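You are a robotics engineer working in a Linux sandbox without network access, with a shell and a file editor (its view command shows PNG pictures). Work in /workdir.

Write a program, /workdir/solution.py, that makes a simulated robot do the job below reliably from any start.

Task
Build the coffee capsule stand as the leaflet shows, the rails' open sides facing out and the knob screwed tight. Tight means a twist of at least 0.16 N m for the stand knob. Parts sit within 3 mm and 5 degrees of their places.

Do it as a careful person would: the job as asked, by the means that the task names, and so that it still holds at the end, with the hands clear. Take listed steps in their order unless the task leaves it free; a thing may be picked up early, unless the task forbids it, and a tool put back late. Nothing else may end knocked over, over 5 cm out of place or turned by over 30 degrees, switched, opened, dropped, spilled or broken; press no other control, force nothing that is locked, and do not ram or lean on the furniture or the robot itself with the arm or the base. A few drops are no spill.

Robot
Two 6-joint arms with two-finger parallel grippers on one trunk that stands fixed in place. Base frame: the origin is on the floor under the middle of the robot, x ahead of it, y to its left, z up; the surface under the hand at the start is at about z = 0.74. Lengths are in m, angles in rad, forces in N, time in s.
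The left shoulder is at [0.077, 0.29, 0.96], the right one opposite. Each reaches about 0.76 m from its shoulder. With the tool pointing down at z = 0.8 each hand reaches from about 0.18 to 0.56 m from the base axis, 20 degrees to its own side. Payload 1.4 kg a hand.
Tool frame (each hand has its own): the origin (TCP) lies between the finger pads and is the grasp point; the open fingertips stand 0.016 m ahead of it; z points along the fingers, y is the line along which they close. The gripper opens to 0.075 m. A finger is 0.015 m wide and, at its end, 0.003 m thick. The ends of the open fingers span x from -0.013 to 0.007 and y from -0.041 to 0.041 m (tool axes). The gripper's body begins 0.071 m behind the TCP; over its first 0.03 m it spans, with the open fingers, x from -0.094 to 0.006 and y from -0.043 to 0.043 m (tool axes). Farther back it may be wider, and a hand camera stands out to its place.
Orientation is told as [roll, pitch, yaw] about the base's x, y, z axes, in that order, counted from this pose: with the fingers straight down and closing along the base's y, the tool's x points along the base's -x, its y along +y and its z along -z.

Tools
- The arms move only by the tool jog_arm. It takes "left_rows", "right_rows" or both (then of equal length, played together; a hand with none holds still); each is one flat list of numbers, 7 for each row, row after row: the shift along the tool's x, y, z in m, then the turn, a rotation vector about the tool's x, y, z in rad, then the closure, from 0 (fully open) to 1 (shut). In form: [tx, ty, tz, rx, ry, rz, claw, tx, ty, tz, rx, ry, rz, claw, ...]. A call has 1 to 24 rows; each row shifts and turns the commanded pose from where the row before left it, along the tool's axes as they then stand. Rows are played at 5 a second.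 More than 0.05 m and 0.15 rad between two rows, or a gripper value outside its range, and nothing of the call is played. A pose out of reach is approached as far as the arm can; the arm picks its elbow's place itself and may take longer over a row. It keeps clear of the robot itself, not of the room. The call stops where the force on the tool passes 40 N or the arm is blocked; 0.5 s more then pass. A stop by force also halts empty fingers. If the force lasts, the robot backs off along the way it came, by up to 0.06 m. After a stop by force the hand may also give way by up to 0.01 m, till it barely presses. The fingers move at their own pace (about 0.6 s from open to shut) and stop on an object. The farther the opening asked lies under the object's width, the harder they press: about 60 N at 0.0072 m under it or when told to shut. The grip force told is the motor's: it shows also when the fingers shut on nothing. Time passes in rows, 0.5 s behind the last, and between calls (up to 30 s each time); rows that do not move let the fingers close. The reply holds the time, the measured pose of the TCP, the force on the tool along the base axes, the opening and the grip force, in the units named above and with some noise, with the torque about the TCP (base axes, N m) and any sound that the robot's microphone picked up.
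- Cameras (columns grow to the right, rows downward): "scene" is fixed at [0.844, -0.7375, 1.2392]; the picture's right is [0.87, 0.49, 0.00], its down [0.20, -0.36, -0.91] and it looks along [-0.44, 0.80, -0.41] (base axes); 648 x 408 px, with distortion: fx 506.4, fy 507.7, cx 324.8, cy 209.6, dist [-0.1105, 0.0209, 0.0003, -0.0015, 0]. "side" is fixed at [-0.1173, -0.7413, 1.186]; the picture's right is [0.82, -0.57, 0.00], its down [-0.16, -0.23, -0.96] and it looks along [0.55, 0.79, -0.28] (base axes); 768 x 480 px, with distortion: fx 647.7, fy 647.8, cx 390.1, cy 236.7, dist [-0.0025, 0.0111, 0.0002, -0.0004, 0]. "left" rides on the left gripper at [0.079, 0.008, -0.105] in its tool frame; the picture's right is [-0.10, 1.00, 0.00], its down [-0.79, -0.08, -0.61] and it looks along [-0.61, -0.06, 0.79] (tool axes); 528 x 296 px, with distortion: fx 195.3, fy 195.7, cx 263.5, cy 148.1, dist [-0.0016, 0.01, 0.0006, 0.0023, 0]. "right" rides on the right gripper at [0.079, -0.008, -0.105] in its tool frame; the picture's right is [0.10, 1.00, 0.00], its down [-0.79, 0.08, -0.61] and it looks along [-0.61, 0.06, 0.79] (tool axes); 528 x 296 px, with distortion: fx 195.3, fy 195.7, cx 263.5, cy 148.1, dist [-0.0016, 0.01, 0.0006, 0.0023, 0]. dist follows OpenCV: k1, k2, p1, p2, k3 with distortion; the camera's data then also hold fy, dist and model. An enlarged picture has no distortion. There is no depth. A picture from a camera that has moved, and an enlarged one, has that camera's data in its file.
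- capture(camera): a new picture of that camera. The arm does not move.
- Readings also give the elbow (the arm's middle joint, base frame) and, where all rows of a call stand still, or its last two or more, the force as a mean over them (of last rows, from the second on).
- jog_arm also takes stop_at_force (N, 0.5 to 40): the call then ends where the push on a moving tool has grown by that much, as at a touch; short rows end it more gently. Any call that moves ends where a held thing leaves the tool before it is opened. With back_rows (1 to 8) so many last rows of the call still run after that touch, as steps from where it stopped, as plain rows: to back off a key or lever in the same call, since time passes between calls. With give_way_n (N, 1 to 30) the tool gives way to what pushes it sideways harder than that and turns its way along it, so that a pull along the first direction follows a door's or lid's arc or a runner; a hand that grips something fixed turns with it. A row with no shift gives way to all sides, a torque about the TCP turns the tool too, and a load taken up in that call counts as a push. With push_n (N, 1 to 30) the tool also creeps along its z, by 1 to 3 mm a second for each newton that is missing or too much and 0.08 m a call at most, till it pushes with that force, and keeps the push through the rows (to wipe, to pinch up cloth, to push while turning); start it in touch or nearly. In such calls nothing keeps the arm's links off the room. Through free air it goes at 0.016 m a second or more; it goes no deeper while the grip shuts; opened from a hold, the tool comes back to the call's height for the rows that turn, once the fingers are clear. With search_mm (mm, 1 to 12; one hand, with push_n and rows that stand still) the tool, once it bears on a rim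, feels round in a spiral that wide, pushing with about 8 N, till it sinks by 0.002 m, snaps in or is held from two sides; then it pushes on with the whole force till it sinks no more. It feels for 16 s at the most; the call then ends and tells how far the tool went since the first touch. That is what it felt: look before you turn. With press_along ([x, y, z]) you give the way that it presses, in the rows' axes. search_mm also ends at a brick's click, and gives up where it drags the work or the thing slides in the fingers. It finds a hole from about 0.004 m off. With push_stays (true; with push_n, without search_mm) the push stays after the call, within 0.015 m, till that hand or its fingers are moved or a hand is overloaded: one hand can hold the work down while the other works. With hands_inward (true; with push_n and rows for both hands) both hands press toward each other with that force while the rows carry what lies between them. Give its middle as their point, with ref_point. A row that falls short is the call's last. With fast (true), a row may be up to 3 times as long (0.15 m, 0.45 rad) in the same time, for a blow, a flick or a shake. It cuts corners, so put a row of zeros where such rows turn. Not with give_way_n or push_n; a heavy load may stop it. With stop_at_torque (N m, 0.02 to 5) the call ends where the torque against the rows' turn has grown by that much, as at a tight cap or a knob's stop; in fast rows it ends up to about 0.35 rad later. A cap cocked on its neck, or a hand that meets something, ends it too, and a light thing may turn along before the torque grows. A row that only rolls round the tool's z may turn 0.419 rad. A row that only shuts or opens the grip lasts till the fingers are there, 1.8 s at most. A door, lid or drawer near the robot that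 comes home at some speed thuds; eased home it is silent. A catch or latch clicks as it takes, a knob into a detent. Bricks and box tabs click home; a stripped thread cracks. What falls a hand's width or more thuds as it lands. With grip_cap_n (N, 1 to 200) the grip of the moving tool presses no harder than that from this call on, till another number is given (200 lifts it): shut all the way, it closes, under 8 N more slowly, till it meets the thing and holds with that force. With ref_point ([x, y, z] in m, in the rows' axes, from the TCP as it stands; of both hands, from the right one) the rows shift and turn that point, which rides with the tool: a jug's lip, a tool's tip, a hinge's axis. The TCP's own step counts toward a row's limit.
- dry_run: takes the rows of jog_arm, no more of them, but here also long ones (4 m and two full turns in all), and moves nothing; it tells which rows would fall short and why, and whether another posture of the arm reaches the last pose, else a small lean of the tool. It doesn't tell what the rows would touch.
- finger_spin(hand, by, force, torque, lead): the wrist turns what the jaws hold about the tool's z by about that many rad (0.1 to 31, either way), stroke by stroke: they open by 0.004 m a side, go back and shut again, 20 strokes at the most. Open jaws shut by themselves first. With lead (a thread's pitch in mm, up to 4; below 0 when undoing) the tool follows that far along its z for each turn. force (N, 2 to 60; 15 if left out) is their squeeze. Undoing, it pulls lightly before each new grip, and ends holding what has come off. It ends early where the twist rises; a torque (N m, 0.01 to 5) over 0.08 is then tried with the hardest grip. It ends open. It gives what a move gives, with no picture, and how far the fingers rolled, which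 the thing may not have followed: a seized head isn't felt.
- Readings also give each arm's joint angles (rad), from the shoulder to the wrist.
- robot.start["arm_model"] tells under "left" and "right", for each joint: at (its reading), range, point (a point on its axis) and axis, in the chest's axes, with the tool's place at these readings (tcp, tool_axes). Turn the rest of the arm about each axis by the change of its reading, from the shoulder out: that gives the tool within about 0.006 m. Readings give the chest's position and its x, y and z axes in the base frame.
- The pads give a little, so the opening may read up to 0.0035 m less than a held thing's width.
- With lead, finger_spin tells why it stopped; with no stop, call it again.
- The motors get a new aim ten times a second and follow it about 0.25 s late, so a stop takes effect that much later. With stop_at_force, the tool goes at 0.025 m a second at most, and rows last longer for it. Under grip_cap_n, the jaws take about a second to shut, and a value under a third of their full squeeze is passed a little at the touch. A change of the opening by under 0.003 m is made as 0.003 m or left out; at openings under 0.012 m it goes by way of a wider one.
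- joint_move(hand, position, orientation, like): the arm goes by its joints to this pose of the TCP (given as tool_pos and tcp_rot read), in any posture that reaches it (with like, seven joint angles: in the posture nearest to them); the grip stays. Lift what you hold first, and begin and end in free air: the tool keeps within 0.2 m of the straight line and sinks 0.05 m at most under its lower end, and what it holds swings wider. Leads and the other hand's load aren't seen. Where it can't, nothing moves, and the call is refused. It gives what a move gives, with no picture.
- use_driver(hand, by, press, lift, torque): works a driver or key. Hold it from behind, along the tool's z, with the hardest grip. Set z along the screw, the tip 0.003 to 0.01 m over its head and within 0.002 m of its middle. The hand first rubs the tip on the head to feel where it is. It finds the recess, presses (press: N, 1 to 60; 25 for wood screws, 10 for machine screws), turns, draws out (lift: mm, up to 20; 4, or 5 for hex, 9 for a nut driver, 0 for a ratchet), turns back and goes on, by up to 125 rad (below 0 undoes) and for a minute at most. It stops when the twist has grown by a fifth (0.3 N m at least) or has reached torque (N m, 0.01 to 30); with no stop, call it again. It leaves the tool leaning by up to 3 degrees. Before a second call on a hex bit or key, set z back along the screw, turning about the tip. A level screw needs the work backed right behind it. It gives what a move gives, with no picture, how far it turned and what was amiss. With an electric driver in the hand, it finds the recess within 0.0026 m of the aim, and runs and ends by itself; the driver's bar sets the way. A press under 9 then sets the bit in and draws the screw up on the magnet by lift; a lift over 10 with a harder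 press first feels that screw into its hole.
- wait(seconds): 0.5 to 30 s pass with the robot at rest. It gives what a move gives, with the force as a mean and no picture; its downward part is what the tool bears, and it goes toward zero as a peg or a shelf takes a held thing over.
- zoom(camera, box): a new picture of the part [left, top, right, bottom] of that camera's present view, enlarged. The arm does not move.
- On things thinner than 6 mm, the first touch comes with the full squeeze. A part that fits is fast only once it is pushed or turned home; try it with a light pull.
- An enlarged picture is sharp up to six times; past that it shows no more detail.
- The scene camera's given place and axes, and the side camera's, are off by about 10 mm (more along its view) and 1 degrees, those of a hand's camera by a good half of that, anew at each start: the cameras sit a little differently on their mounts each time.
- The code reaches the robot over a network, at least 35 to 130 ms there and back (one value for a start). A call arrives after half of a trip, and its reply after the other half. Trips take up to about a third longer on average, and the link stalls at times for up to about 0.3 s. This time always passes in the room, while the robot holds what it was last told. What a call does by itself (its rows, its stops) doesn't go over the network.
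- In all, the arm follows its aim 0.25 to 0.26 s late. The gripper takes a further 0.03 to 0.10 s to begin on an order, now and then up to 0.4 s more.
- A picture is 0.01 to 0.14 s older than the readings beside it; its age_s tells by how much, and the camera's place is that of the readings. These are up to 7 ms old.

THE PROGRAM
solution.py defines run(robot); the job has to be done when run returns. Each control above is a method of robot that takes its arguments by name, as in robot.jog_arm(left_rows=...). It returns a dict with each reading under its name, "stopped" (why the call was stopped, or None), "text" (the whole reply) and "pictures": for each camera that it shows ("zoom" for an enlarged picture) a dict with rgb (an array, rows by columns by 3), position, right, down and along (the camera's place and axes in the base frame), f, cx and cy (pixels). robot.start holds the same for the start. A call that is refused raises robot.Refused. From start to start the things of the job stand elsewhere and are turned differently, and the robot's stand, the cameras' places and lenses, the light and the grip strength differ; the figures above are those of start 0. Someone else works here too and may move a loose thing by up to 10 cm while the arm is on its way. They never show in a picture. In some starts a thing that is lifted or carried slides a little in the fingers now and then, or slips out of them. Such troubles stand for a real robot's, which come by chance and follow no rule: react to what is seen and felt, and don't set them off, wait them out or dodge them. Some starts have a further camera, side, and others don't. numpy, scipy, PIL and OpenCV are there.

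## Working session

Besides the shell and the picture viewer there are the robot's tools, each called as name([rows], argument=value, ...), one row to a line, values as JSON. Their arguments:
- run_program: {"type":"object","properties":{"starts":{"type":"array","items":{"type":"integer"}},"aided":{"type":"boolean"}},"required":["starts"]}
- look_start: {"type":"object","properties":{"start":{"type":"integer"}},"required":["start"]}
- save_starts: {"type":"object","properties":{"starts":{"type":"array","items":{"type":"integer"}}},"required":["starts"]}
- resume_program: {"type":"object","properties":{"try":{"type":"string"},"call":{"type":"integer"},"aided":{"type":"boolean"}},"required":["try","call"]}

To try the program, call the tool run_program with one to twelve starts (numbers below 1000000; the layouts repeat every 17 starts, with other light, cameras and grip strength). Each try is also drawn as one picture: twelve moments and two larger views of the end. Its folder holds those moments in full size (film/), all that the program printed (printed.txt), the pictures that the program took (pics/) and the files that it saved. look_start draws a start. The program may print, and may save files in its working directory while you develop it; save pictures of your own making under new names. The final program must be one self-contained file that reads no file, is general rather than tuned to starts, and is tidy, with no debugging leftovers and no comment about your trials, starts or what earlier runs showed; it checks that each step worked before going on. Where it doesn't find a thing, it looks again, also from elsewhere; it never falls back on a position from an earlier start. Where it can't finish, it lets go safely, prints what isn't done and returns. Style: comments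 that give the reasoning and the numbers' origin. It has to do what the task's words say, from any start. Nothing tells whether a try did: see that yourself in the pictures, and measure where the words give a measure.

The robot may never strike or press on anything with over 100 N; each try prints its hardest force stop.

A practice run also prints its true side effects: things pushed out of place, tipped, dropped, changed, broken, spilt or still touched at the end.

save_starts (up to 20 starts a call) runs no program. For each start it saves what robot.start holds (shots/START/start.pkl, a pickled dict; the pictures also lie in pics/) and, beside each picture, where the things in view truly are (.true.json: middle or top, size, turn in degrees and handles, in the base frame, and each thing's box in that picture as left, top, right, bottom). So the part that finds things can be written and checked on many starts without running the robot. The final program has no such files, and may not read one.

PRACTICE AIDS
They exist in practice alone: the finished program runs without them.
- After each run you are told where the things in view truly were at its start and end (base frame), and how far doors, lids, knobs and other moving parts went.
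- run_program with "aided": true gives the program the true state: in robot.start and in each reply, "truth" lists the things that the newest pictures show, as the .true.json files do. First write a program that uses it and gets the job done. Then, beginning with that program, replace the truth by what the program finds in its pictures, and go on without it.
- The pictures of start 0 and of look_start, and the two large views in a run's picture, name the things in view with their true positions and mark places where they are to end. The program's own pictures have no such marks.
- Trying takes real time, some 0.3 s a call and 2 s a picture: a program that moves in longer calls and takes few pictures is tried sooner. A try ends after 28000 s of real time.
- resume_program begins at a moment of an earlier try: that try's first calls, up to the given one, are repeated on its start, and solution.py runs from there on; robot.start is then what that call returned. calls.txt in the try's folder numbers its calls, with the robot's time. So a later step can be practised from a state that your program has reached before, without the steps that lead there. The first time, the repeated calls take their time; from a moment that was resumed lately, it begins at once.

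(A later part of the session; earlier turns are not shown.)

run_program(starts=[0,1,2,4,5,6,8,11])

```text
start 0: the program ran to its end; ended at 302 s after 229 calls; force stops 0; side effects: none; picture: runs/012_start0/film.png
truly, at the start (base frame, m): thrust bearing middle [0.356, 0.107, 0.756], turned -151.0 degrees; black stand disc middle [0.329, 0.349, 0.764], turned 13.0 degrees; capsule rail middle [0.478, -0.17, 0.821], turned -90.0 degrees; capsule rail middle [0.478, -0.27, 0.821], turned -90.0 degrees; capsule rail middle [0.378, -0.17, 0.821], turned -90.0 degrees; capsule rail middle [0.378, -0.27, 0.821], turned -90.0 degrees; cream stand disc middle [0.51, 0.168, 0.764], turned 46.0 degrees; stand knob middle [0.31, -0.046, 0.763], turned -175.0 degrees; letter box door of flat 8 middle [0.292, -0.596, 1.007], turned to 0.0 degrees (shut 0.0, open 88.0); letter flap of flat 8 middle [0.292, -0.596, 1.04], turned to -0.0 degrees (shut 0.0, open 80.0); letter box lock of flat 8 middle [0.192, -0.61, 0.99], turned to 0.0 degrees (shut 0.0, open 90.0); letter box door of flat 6 middle [0.292, -0.596, 1.132], turned to 0.0 degrees (shut 0.0, open 88.0); capsule stand foot middle [0.46, 0.0, 0.845], turned -90.0 degrees; green work board middle [0.43, 0.0, 0.752], turned -90.0 degrees; letter box door of flat 7 middle [0.562, -0.596, 1.007], turned to 0.0 degrees (shut 0.0, open 88.0); letter flap of flat 7 middle [0.562, -0.596, 1.04], turned to -0.0 degrees (shut 0.0, open 80.0)
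truly, at the end (base frame, m): thrust bearing middle [0.46, 0.0, 0.772], turned -156.0 degrees; black stand disc middle [0.46, 0.0, 0.789], turned -66.0 degrees; capsule rail middle [0.478, -0.17, 0.821], turned -90.0 degrees; capsule rail middle [0.478, -0.27, 0.821], turned -90.0 degrees; capsule rail middle [0.378, -0.17, 0.821], turned -90.0 degrees; capsule rail middle [0.378, -0.27, 0.821], turned -90.0 degrees; cream stand disc middle [0.51, 0.168, 0.764], turned 46.0 degrees; stand knob middle [0.31, -0.046, 0.763], turned -175.0 degrees; letter box door of flat 8 middle [0.292, -0.596, 1.007], turned to 0.0 degrees (shut 0.0, open 88.0); letter flap of flat 8 middle [0.292, -0.596, 1.04], turned to -0.0 degrees (shut 0.0, open 80.0); letter box door of flat 6 middle [0.292, -0.596, 1.132], turned to 0.0 degrees (shut 0.0, open 88.0); letter box lock of flat 7 middle [0.462, -0.61, 0.99], turned to 0.0 degrees (shut 0.0, open 90.0); capsule stand foot middle [0.46, 0.001, 0.845], turned -90.0 degrees; green work board middle [0.43, 0.0, 0.752], turned -90.0 degrees; letter box door of flat 7 middle [0.562, -0.596, 1.007], turned to 0.0 degrees (shut 0.0, open 88.0); letter flap of flat 7 middle [0.562, -0.596, 1.04], turned to -0.0 degrees (shut 0.0, open 80.0)
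truly, parts that move: letter box door of flat 8 turns from 0 (shut) to 88 (open) degrees: 0 at the start, 0 to 0 on the way, 0 at the end; letter flap of flat 8 turns from 0 (shut) to 80 (open) degrees: -0 at the start, -0 to -0 on the way, -0 at the end; letter box lock of flat 8 turns from 0 (shut) to 90 (open) degrees: 0 at the start, 0 to 0 on the way, 0 at the end; letter box door of flat 6 turns from 0 (shut) to 88 (open) degrees: 0 at the start, 0 to 0 on the way, 0 at the end; letter box door of flat 7 turns from 0 (shut) to 88 (open) degrees: 0 at the start, 0 to 0 on the way, 0 at the end; letter flap of flat 7 turns from 0 (shut) to 80 (open) degrees: -0 at the start, -0 to -0 on the way, -0 at the end; letter box door of flat 5 turns from 0 (shut) to 88 (open) degrees: 0 at the start, 0 to 0 on the way, 0 at the end; letter box lock of flat 7 turns from 0 (shut) to 90 (open) degrees: 0 at the start, 0 to 0 on the way, 0 at the end

start 1: the program ran to its end; ended at 848 s after 733 calls; force stops 0; side effects: none; picture: runs/012_start1/film.png
truly, at the start (base frame, m): thrust bearing middle [0.355, 0.085, 0.756], turned 68.0 degrees; black stand disc middle [0.241, 0.007, 0.764], turned -177.0 degrees; capsule rail middle [0.428, -0.22, 0.821], turned -90.0 degrees; capsule rail middle [0.428, -0.32, 0.821], turned -90.0 degrees; capsule rail middle [0.328, -0.22, 0.821], turned -90.0 degrees; capsule rail middle [0.328, -0.32, 0.821], turned -90.0 degrees; cream stand disc middle [0.519, 0.2, 0.764], turned 68.0 degrees; stand knob middle [0.277, -0.123, 0.763], turned -122.0 degrees; capsule stand foot middle [0.41, -0.05, 0.845], turned -90.0 degrees; green work board middle [0.38, -0.05, 0.752], turned -90.0 degrees
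truly, at the end (base frame, m): thrust bearing middle [0.411, -0.049, 0.772], turned 40.0 degrees; black stand disc middle [0.41, -0.049, 0.789], turned -98.0 degrees; capsule rail middle [0.416, -0.008, 0.845], turned 170.0 degrees; capsule rail middle [0.404, -0.09, 0.845], turned -8.0 degrees; capsule rail middle [0.451, -0.055, 0.845], turned 81.0 degrees; capsule rail middle [0.369, -0.043, 0.845], turned -100.0 degrees; cream stand disc middle [0.41, -0.049, 0.915], turned -8.0 degrees; stand knob middle [0.41, -0.049, 0.94], turned -85.0 degrees; letter box door of flat 8 middle [0.242, -0.646, 1.007], turned to 0.0 degrees (shut 0.0, open 88.0); letter flap of flat 8 middle [0.242, -0.646, 1.04], turned to -0.0 degrees (shut 0.0, open 80.0); letter box door of flat 6 middle [0.242, -0.646, 1.132], turned to 0.0 degrees (shut 0.0, open 88.0); letter box lock of flat 7 middle [0.412, -0.66, 0.99], turned to 0.0 degrees (shut 0.0, open 90.0); letter flap of flat 6 middle [0.242, -0.646, 1.165], turned to -0.0 degrees (shut 0.0, open 80.0); letter box lock of flat 8 middle [0.142, -0.66, 0.99], turned to 0.0 degrees (shut 0.0, open 90.0); letter box lock of flat 5 middle [0.412, -0.66, 1.115], turned to 0.0 degrees (shut 0.0, open 90.0); letter box door of flat 7 middle [0.512, -0.646, 1.007], turned to 0.0 degrees (shut 0.0, open 88.0)
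truly, parts that move: letter box door of flat 8 turns from 0 (shut) to 88 (open) degrees: 0 at the start, 0 to 0 on the way, 0 at the end; letter flap of flat 8 turns from 0 (shut) to 80 (open) degrees: -0 at the start, -0 to -0 on the way, -0 at the end; letter box door of flat 6 turns from 0 (shut) to 88 (open) degrees: 0 at the start, 0 to 0 on the way, 0 at the end; letter flap of flat 6 turns from 0 (shut) to 80 (open) degrees: -0 at the start, -0 to -0 on the way, -0 at the end; letter box lock of flat 7 turns from 0 (shut) to 90 (open) degrees: 0 at the start, 0 to 0 on the way, 0 at the end; letter box lock of flat 8 turns from 0 (shut) to 90 (open) degrees: 0 at the start, 0 to 0 on the way, 0 at the end; letter box lock of flat 5 turns from 0 (shut) to 90 (open) degrees: 0 at the start, 0 to 0 on the way, 0 at the end; letter box door of flat 7 turns from 0 (shut) to 88 (open) degrees: 0 at the start, 0 to 0 on the way, 0 at the end

start 2: the program ran to its end; ended at 265 s after 270 calls; force stops 1, the hardest at 42 N; side effects: none; picture: runs/012_start2/film.png
truly, at the start (base frame, m): thrust bearing middle [0.34, -0.196, 0.756], turned 88.0 degrees; black stand disc middle [0.351, 0.08, 0.764], turned 125.0 degrees; capsule rail middle [0.528, -0.17, 0.821], turned -90.0 degrees; capsule rail middle [0.528, -0.27, 0.821], turned -90.0 degrees; capsule rail middle [0.428, -0.17, 0.821], turned -90.0 degrees; capsule rail middle [0.428, -0.27, 0.821], turned -90.0 degrees; cream stand disc middle [0.516, 0.296, 0.764], turned 145.0 degrees; stand knob middle [0.407, -0.069, 0.763], turned 50.0 degrees; green work board middle [0.48, 0.0, 0.752], turned -90.0 degrees; capsule stand foot middle [0.51, 0.0, 0.845], turned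 -90.0 degrees; capsule stand leaflet middle [0.761, -0.098, 0.873], turned -90.0 degrees
truly, at the end (base frame, m): thrust bearing middle [0.395, 0.109, 0.772], turned 117.0 degrees; black stand disc middle [0.396, 0.109, 0.789], turned 142.0 degrees; capsule rail middle [0.528, -0.17, 0.821], turned -90.0 degrees; capsule rail middle [0.528, -0.27, 0.821], turned -90.0 degrees; capsule rail middle [0.428, -0.17, 0.821], turned -90.0 degrees; capsule rail middle [0.428, -0.27, 0.821], turned -90.0 degrees; cream stand disc middle [0.516, 0.296, 0.764], turned 145.0 degrees; stand knob middle [0.407, -0.069, 0.763], turned 50.0 degrees; capsule stand foot middle [0.395, 0.109, 0.845], turned -95.0 degrees; green work board middle [0.48, 0.0, 0.752], turned -90.0 degrees; capsule stand leaflet middle [0.761, -0.098, 0.873], turned -90.0 degrees
truly, parts that move: letter box door of flat 8 turns from 0 (shut) to 88 (open) degrees: 0 at the start, 0 to 0 on the way, 0 at the end; letter box lock of flat 7 turns from 0 (shut) to 90 (open) degrees: 0 at the start, 0 to 0 on the way, 0 at the end; letter flap of flat 8 turns from 0 (shut) to 80 (open) degrees: -0 at the start, -0 to -0 on the way, -0 at the end; letter box lock of flat 8 turns from 0 (shut) to 90 (open) degrees: 0 at the start, 0 to 0 on the way, 0 at the end; letter box door of flat 6 turns from 0 (shut) to 88 (open) degrees: 0 at the start, 0 to 0 on the way, 0 at the end; letter box lock of flat 5 turns from 0 (shut) to 90 (open) degrees: 0 at the start, 0 to 0 on the way, 0 at the end; letter box door of flat 7 turns from 0 (shut) to 88 (open) degrees: 0 at the start, 0 to 0 on the way, 0 at the end; letter flap of flat 7 turns from 0 (shut) to 80 (open) degrees: -0 at the start, -0 to -0 on the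 way, -0 at the end

start 4: the program ran to its end; ended at 79 s after 92 calls; force stops 0; side effects: none; picture: runs/012_start4/film.png
truly, at the start (base frame, m): thrust bearing middle [0.323, 0.048, 0.756], turned 29.0 degrees; black stand disc middle [0.335, 0.201, 0.764], turned 138.0 degrees; capsule rail middle [0.478, -0.27, 0.821], turned -90.0 degrees; capsule rail middle [0.478, -0.37, 0.821], turned -90.0 degrees; capsule rail middle [0.378, -0.27, 0.821], turned -90.0 degrees; capsule rail middle [0.378, -0.37, 0.821], turned -90.0 degrees; cream stand disc middle [0.511, 0.121, 0.764], turned 81.0 degrees; stand knob middle [0.345, -0.044, 0.763], turned 159.0 degrees; letter box door of flat 8 middle [0.292, -0.696, 1.007], turned to 0.0 degrees (shut 0.0, open 88.0); letter flap of flat 8 middle [0.292, -0.696, 1.04], turned to -0.0 degrees (shut 0.0, open 80.0); letter box lock of flat 8 middle [0.192, -0.71, 0.99], turned to 0.0 degrees (shut 0.0, open 90.0); letter box door of flat 6 middle [0.292, -0.696, 1.132], turned to 0.0 degrees (shut 0.0, open 88.0); capsule stand foot middle [0.46, -0.1, 0.845], turned -90.0 degrees; green work board middle [0.43, -0.1, 0.752], turned -90.0 degrees; letter box door of flat 7 middle [0.562, -0.696, 1.007], turned to 0.0 degrees (shut 0.0, open 88.0); letter flap of flat 7 middle [0.562, -0.696, 1.04], turned to -0.0 degrees (shut 0.0, open 80.0)
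truly, at the end (base frame, m): thrust bearing middle [0.323, 0.048, 0.756], turned 29.0 degrees; black stand disc middle [0.335, 0.201, 0.764], turned 138.0 degrees; capsule rail middle [0.478, -0.27, 0.821], turned -90.0 degrees; capsule rail middle [0.478, -0.37, 0.821], turned -90.0 degrees; capsule rail middle [0.378, -0.27, 0.821], turned -90.0 degrees; capsule rail middle [0.378, -0.37, 0.821], turned -90.0 degrees; cream stand disc middle [0.511, 0.121, 0.764], turned 81.0 degrees; stand knob middle [0.345, -0.044, 0.763], turned 159.0 degrees; green work board middle [0.43, -0.1, 0.752], turned -90.0 degrees; capsule stand foot middle [0.46, -0.1, 0.845], turned -90.0 degrees
truly, parts that move: letter box door of flat 8 turns from 0 (shut) to 88 (open) degrees: 0 at the start, 0 to 0 on the way, 0 at the end; letter flap of flat 8 turns from 0 (shut) to 80 (open) degrees: -0 at the start, -0 to -0 on the way, -0 at the end; letter box lock of flat 8 turns from 0 (shut) to 90 (open) degrees: 0 at the start, 0 to 0 on the way, 0 at the end; letter box door of flat 6 turns from 0 (shut) to 88 (open) degrees: 0 at the start, 0 to 0 on the way, 0 at the end; letter box door of flat 7 turns from 0 (shut) to 88 (open) degrees: 0 at the start, 0 to 0 on the way, 0 at the end; letter flap of flat 7 turns from 0 (shut) to 80 (open) degrees: -0 at the start, -0 to -0 on the way, -0 at the end

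start 5: the program ran to its end; ended at 259 s after 185 calls; force stops 0; side effects: none; picture: runs/012_start5/film.png
truly, at the start (base frame, m): thrust bearing middle [0.265, 0.11, 0.754], turned 53.0 degrees; black stand disc middle [0.355, 0.326, 0.764], turned -123.0 degrees; capsule rail middle [0.478, -0.17, 0.821], turned -90.0 degrees; capsule rail middle [0.478, -0.27, 0.821], turned -90.0 degrees; capsule rail middle [0.378, -0.17, 0.821], turned -90.0 degrees; capsule rail middle [0.378, -0.27, 0.821], turned -90.0 degrees; cream stand disc middle [0.563, 0.188, 0.764], turned -116.0 degrees; stand knob middle [0.351, 0.084, 0.763], turned -80.0 degrees; letter box door of flat 8 middle [0.292, -0.596, 1.007], turned to 0.0 degrees (shut 0.0, open 88.0); letter flap of flat 8 middle [0.292, -0.596, 1.04], turned to -0.0 degrees (shut 0.0, open 80.0); letter box lock of flat 8 middle [0.192, -0.61, 0.99], turned to 0.0 degrees (shut 0.0, open 90.0); letter box door of flat 6 middle [0.292, -0.596, 1.132], turned to 0.0 degrees (shut 0.0, open 88.0); letter flap of flat 6 middle [0.292, -0.596, 1.165], turned to -0.0 degrees (shut 0.0, open 80.0); letter box lock of flat 7 middle [0.462, -0.61, 0.99], turned to 0.0 degrees (shut 0.0, open 90.0); capsule stand foot middle [0.46, 0.0, 0.845], turned -90.0 degrees; green work board middle [0.43, 0.0, 0.752], turned -90.0 degrees
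truly, at the end (base frame, m): thrust bearing middle [0.46, 0.0, 0.772], turned -70.0 degrees; black stand disc middle [0.46, 0.0, 0.789], turned -173.0 degrees; capsule rail middle [0.478, -0.17, 0.821], turned -90.0 degrees; capsule rail middle [0.478, -0.27, 0.821], turned -90.0 degrees; capsule rail middle [0.378, -0.17, 0.821], turned -90.0 degrees; capsule rail middle [0.378, -0.27, 0.821], turned -90.0 degrees; cream stand disc middle [0.563, 0.188, 0.764], turned -116.0 degrees; stand knob middle [0.351, 0.084, 0.763], turned -80.0 degrees; letter box door of flat 8 middle [0.292, -0.596, 1.007], turned to 0.0 degrees (shut 0.0, open 88.0); letter flap of flat 8 middle [0.292, -0.596, 1.04], turned to -0.0 degrees (shut 0.0, open 80.0); letter box door of flat 6 middle [0.292, -0.596, 1.132], turned to 0.0 degrees (shut 0.0, open 88.0); letter flap of flat 6 middle [0.292, -0.596, 1.165], turned to -0.0 degrees (shut 0.0, open 80.0); letter box lock of flat 7 middle [0.462, -0.61, 0.99], turned to 0.0 degrees (shut 0.0, open 90.0); letter box lock of flat 5 middle [0.462, -0.61, 1.115], turned to 0.0 degrees (shut 0.0, open 90.0); capsule stand foot middle [0.46, 0.0, 0.845], turned -90.0 degrees; green work board middle [0.43, 0.0, 0.752], turned -90.0 degrees
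truly, parts that move: letter box door of flat 8 turns from 0 (shut) to 88 (open) degrees: 0 at the start, 0 to 0 on the way, 0 at the end; letter flap of flat 8 turns from 0 (shut) to 80 (open) degrees: -0 at the start, -0 to -0 on the way, -0 at the end; letter box lock of flat 8 turns from 0 (shut) to 90 (open) degrees: 0 at the start, 0 to 0 on the way, 0 at the end; letter box door of flat 6 turns from 0 (shut) to 88 (open) degrees: 0 at the start, 0 to 0 on the way, 0 at the end; letter flap of flat 6 turns from 0 (shut) to 80 (open) degrees: -0 at the start, -0 to -0 on the way, -0 at the end; letter box lock of flat 7 turns from 0 (shut) to 90 (open) degrees: 0 at the start, 0 to 0 on the way, 0 at the end; letter box lock of flat 5 turns from 0 (shut) to 90 (open) degrees: 0 at the start, 0 to 0 on the way, 0 at the end; letter box door of flat 7 turns from 0 (shut) to 88 (open) degrees: 0 at the start, 0 to 0 on the way, 0 at the end

start 6: the program ran to its end; ended at 252 s after 169 calls; force stops 0; side effects: none; picture: runs/012_start6/film.png
truly, at the start (base frame, m): thrust bearing middle [0.569, -0.179, 0.756], turned -73.0 degrees; black stand disc middle [0.322, 0.065, 0.764], turned 83.0 degrees; capsule rail middle [0.478, -0.27, 0.821], turned -90.0 degrees; capsule rail middle [0.478, -0.37, 0.821], turned -90.0 degrees; capsule rail middle [0.378, -0.27, 0.821], turned -90.0 degrees; capsule rail middle [0.378, -0.37, 0.821], turned -90.0 degrees; cream stand disc middle [0.531, 0.141, 0.764], turned 16.0 degrees; stand knob middle [0.346, -0.106, 0.763], turned 158.0 degrees; letter box door of flat 8 middle [0.292, -0.696, 1.007], turned to 0.0 degrees (shut 0.0, open 88.0); letter flap of flat 8 middle [0.292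, -0.696, 1.04], turned to -0.0 degrees (shut 0.0, open 80.0); green work board middle [0.43, -0.1, 0.752], turned -90.0 degrees; capsule stand foot middle [0.46, -0.1, 0.845], turned -90.0 degrees; letter box door of flat 7 middle [0.562, -0.696, 1.007], turned to 0.0 degrees (shut 0.0, open 88.0); letter flap of flat 7 middle [0.562, -0.696, 1.04], turned to -0.0 degrees (shut 0.0, open 80.0); letter box door of flat 5 middle [0.562, -0.696, 1.132], turned to 0.0 degrees (shut 0.0, open 88.0)
truly, at the end (base frame, m): thrust bearing middle [0.46, -0.1, 0.772], turned -62.0 degrees; black stand disc middle [0.46, -0.1, 0.789], turned 57.0 degrees; capsule rail middle [0.478, -0.27, 0.821], turned -90.0 degrees; capsule rail middle [0.478, -0.37, 0.821], turned -90.0 degrees; capsule rail middle [0.378, -0.27, 0.821], turned -90.0 degrees; capsule rail middle [0.378, -0.37, 0.821], turned -90.0 degrees; cream stand disc middle [0.531, 0.141, 0.764], turned 16.0 degrees; stand knob middle [0.346, -0.106, 0.763], turned 158.0 degrees; capsule stand foot middle [0.46, -0.1, 0.845], turned -90.0 degrees; green work board middle [0.43, -0.1, 0.752], turned -90.0 degrees
truly, parts that move: letter box door of flat 8 turns from 0 (shut) to 88 (open) degrees: 0 at the start, 0 to 0 on the way, 0 at the end; letter flap of flat 8 turns from 0 (shut) to 80 (open) degrees: -0 at the start, -0 to -0 on the way, -0 at the end; letter box door of flat 7 turns from 0 (shut) to 88 (open) degrees: 0 at the start, 0 to 0 on the way, 0 at the end; letter flap of flat 7 turns from 0 (shut) to 80 (open) degrees: -0 at the start, -0 to -0 on the way, -0 at the end; letter box door of flat 5 turns from 0 (shut) to 88 (open) degrees: 0 at the start, 0 to 0 on the way, 0 at the end

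start 8: the program ran to its end; ended at 270 s after 241 calls; force stops 0; side effects: cs foot tipped; cs table is still touched; picture: runs/012_start8/film.png
truly, at the start (base frame, m): thrust bearing middle [0.327, -0.037, 0.756], turned 162.0 degrees; black stand disc middle [0.426, 0.264, 0.764], turned 10.0 degrees; capsule rail middle [0.528, -0.22, 0.821], turned -90.0 degrees; capsule rail middle [0.528, -0.32, 0.821], turned -90.0 degrees; capsule rail middle [0.428, -0.22, 0.821], turned -90.0 degrees; capsule rail middle [0.428, -0.32, 0.821], turned -90.0 degrees; cream stand disc middle [0.622, 0.115, 0.764], turned 35.0 degrees; stand knob middle [0.372, 0.05, 0.763], turned -14.0 degrees; letter box lock of flat 8 middle [0.242, -0.66, 0.99], turned to 0.0 degrees (shut 0.0, open 90.0); letter flap of flat 8 middle [0.342, -0.646, 1.04], turned to -0.0 degrees (shut 0.0, open 80.0); letter box door of flat 8 middle [0.342, -0.646, 1.007], turned to 0.0 degrees (shut 0.0, open 88.0); letter box door of flat 6 middle [0.342, -0.646, 1.132], turned to 0.0 degrees (shut 0.0, open 88.0); green work board middle [0.48, -0.05, 0.752], turned -90.0 degrees; capsule stand foot middle [0.51, -0.05, 0.845], turned -90.0 degrees; letter box door of flat 7 middle [0.612, -0.646, 1.007], turned to 0.0 degrees (shut 0.0, open 88.0)
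truly, at the end (base frame, m): thrust bearing middle [0.395, -0.033, 0.804], turned 152.0 degrees; black stand disc middle [0.457, -0.084, 0.899], turned -61.0 degrees; capsule rail middle [0.528, -0.22, 0.821], turned -90.0 degrees; capsule rail middle [0.528, -0.32, 0.821], turned -90.0 degrees; capsule rail middle [0.428, -0.22, 0.821], turned -90.0 degrees; capsule rail middle [0.428, -0.32, 0.821], turned -90.0 degrees; cream stand disc middle [0.622, 0.115, 0.764], turned 35.0 degrees; stand knob middle [0.35, 0.073, 0.763], turned -31.0 degrees; capsule stand foot middle [0.431, -0.063, 0.86], turned -81.0 degrees; letter box door of flat 8 middle [0.342, -0.646, 1.007], turned to 0.0 degrees (shut 0.0, open 88.0); green work board middle [0.48, -0.05, 0.752], turned -90.0 degrees; letter flap of flat 8 middle [0.342, -0.646, 1.04], turned to -0.0 degrees (shut 0.0, open 80.0); letter box door of flat 6 middle [0.342, -0.646, 1.132], turned to 0.0 degrees (shut 0.0, open 88.0); letter box lock of flat 7 middle [0.512, -0.66, 0.99], turned to 0.0 degrees (shut 0.0, open 90.0); letter box door of flat 7 middle [0.612, -0.646, 1.007], turned to 0.0 degrees (shut 0.0, open 88.0); letter flap of flat 7 middle [0.612, -0.646, 1.04], turned to -0.0 degrees (shut 0.0, open 80.0)
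truly, parts that move: letter box lock of flat 8 turns from 0 (shut) to 90 (open) degrees: 0 at the start, 0 to 0 on the way, 0 at the end; letter flap of flat 8 turns from 0 (shut) to 80 (open) degrees: -0 at the start, -0 to -0 on the way, -0 at the end; letter box door of flat 8 turns from 0 (shut) to 88 (open) degrees: 0 at the start, 0 to 0 on the way, 0 at the end; letter box door of flat 6 turns from 0 (shut) to 88 (open) degrees: 0 at the start, 0 to 0 on the way, 0 at the end; letter box door of flat 7 turns from 0 (shut) to 88 (open) degrees: 0 at the start, 0 to 0 on the way, 0 at the end; letter flap of flat 6 turns from 0 (shut) to 80 (open) degrees: -0 at the start, -0 to -0 on the way, -0 at the end; letter box lock of flat 7 turns from 0 (shut) to 90 (open) degrees: 0 at the start, 0 to 0 on the way, 0 at the end; letter box lock of flat 6 turns from 0 (shut) to 90 (open) degrees: 0 at the start, 0 to 0 on the way, 0 at the end

start 11: the program ran to its end; ended at 256 s after 183 calls; force stops 0; side effects: none; picture: runs/012_start11/film.png
truly, at the start (base frame, m): thrust bearing middle [0.336, 0.022, 0.756], turned -114.0 degrees; black stand disc middle [0.366, 0.359, 0.764], turned 165.0 degrees; capsule rail middle [0.528, -0.07, 0.821], turned -90.0 degrees; capsule rail middle [0.528, -0.17, 0.821], turned -90.0 degrees; capsule rail middle [0.428, -0.07, 0.821], turned -90.0 degrees; capsule rail middle [0.428, -0.17, 0.821], turned -90.0 degrees; cream stand disc middle [0.583, 0.29, 0.764], turned -153.0 degrees; stand knob middle [0.366, 0.115, 0.763], turned -45.0 degrees; green work board middle [0.48, 0.1, 0.752], turned -90.0 degrees; capsule stand foot middle [0.51, 0.1, 0.845], turned -90.0 degrees; letter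 box door of flat 8 middle [0.342, -0.496, 1.007], turned to 0.0 degrees (shut 0.0, open 88.0); letter flap of flat 8 middle [0.342, -0.496, 1.04], turned to -0.0 degrees (shut 0.0, open 80.0); letter box lock of flat 8 middle [0.242, -0.51, 0.99], turned to 0.0 degrees (shut 0.0, open 90.0); letter box door of flat 6 middle [0.342, -0.496, 1.132], turned to 0.0 degrees (shut 0.0, open 88.0); letter box lock of flat 6 middle [0.242, -0.51, 1.115], turned to 0.0 degrees (shut 0.0, open 90.0); letter flap of flat 6 middle [0.342, -0.496, 1.165], turned to -0.0 degrees (shut 0.0, open 80.0)
truly, at the end (base frame, m): thrust bearing middle [0.51, 0.1, 0.772], turned -88.0 degrees; black stand disc middle [0.511, 0.1, 0.789], turned 121.0 degrees; capsule rail middle [0.528, -0.07, 0.821], turned -90.0 degrees; capsule rail middle [0.528, -0.17, 0.821], turned -90.0 degrees; capsule rail middle [0.428, -0.07, 0.821], turned -90.0 degrees; capsule rail middle [0.428, -0.17, 0.821], turned -90.0 degrees; cream stand disc middle [0.583, 0.29, 0.764], turned -153.0 degrees; stand knob middle [0.366, 0.115, 0.763], turned -45.0 degrees; letter box door of flat 8 middle [0.342, -0.496, 1.007], turned to 0.0 degrees (shut 0.0, open 88.0); letter flap of flat 8 middle [0.342, -0.496, 1.04], turned to -0.0 degrees (shut 0.0, open 80.0); letter box lock of flat 8 middle [0.242, -0.51, 0.99], turned to 0.0 degrees (shut 0.0, open 90.0); letter box door of flat 6 middle [0.342, -0.496, 1.132], turned to 0.0 degrees (shut 0.0, open 88.0); letter box lock of flat 6 middle [0.242, -0.51, 1.115], turned to 0.0 degrees (shut 0.0, open 90.0); letter flap of flat 6 middle [0.342, -0.496, 1.165], turned to -0.0 degrees (shut 0.0, open 80.0); letter box lock of flat 7 middle [0.512, -0.51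, 0.99], turned to 0.0 degrees (shut 0.0, open 90.0); letter box lock of flat 5 middle [0.512, -0.51, 1.115], turned to 0.0 degrees (shut 0.0, open 90.0)
truly, parts that move: letter box door of flat 8 turns from 0 (shut) to 88 (open) degrees: 0 at the start, 0 to 0 on the way, 0 at the end; letter flap of flat 8 turns from 0 (shut) to 80 (open) degrees: -0 at the start, -0 to -0 on the way, -0 at the end; letter box lock of flat 8 turns from 0 (shut) to 90 (open) degrees: 0 at the start, 0 to 0 on the way, 0 at the end; letter box door of flat 6 turns from 0 (shut) to 88 (open) degrees: 0 at the start, 0 to 0 on the way, 0 at the end; letter box lock of flat 6 turns from 0 (shut) to 90 (open) degrees: 0 at the start, 0 to 0 on the way, 0 at the end; letter flap of flat 6 turns from 0 (shut) to 80 (open) degrees: -0 at the start, -0 to -0 on the way, -0 at the end; letter box lock of flat 7 turns from 0 (shut) to 90 (open) degrees: 0 at the start, 0 to 0 on the way, 0 at the end; letter box lock of flat 5 turns from 0 (shut) to 90 (open) degrees: 0 at the start, 0 to 0 on the way, 0 at the end
```

```bash
cd /workdir; ls; ls runs; wc -l dev/*.py; cat lg; cat dev/mk.sh
```

```text
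__pycache__
dev
lg
mont.py
pics
runs
shots
solution.py
start0
tools_truth.py
v
002_start1
003_start15
003_start4
004_start1
005_start12
005_start3
005_start7
006_start12
006_start13
007_start12
008_start12
008_start3
008_start7
009_start12
010_start12
011_start12
012_start0
012_start1
012_start11
012_start2
012_start4
012_start5
012_start6
012_start8
    81 dev/a_geom.py
   214 dev/b_shapes.py
   214 dev/c_vision.py
   261 dev/d_arm.py
    95 dev/dbg.py
   202 dev/e_bench.py
     8 dev/ed.py
   168 dev/f_find.py
   184 dev/g_hands.py
   339 dev/h_job.py
    30 dev/k0.py
    17 dev/show.py
    61 dev/t1.py
    63 dev/t2.py
    16 dev/t3.py
    45 dev/t4.py
    17 dev/t5.py
    11 dev/t6.py
    19 dev/t7.py
    40 dev/t8.py
     9 dev/t9.py
    39 dev/x1.py
    14 dev/x2.py
    28 dev/x3.py
    25 dev/x4.py
    29 dev/xs.py
  2229 total
#!/bin/bash
# lg RUN : short log
grep -v "^  \[.*\] \(look\|try\)\|twist_read\|^Trying" /workdir/runs/$1/log.txt | sed 's/  */ /g' | cut -c1-${2:-170}
#!/bin/bash
cd /workdir/dev; cat [a-h]_*.py "$@" > ../solution.py; python3 -m py_compile ../solution.py
```

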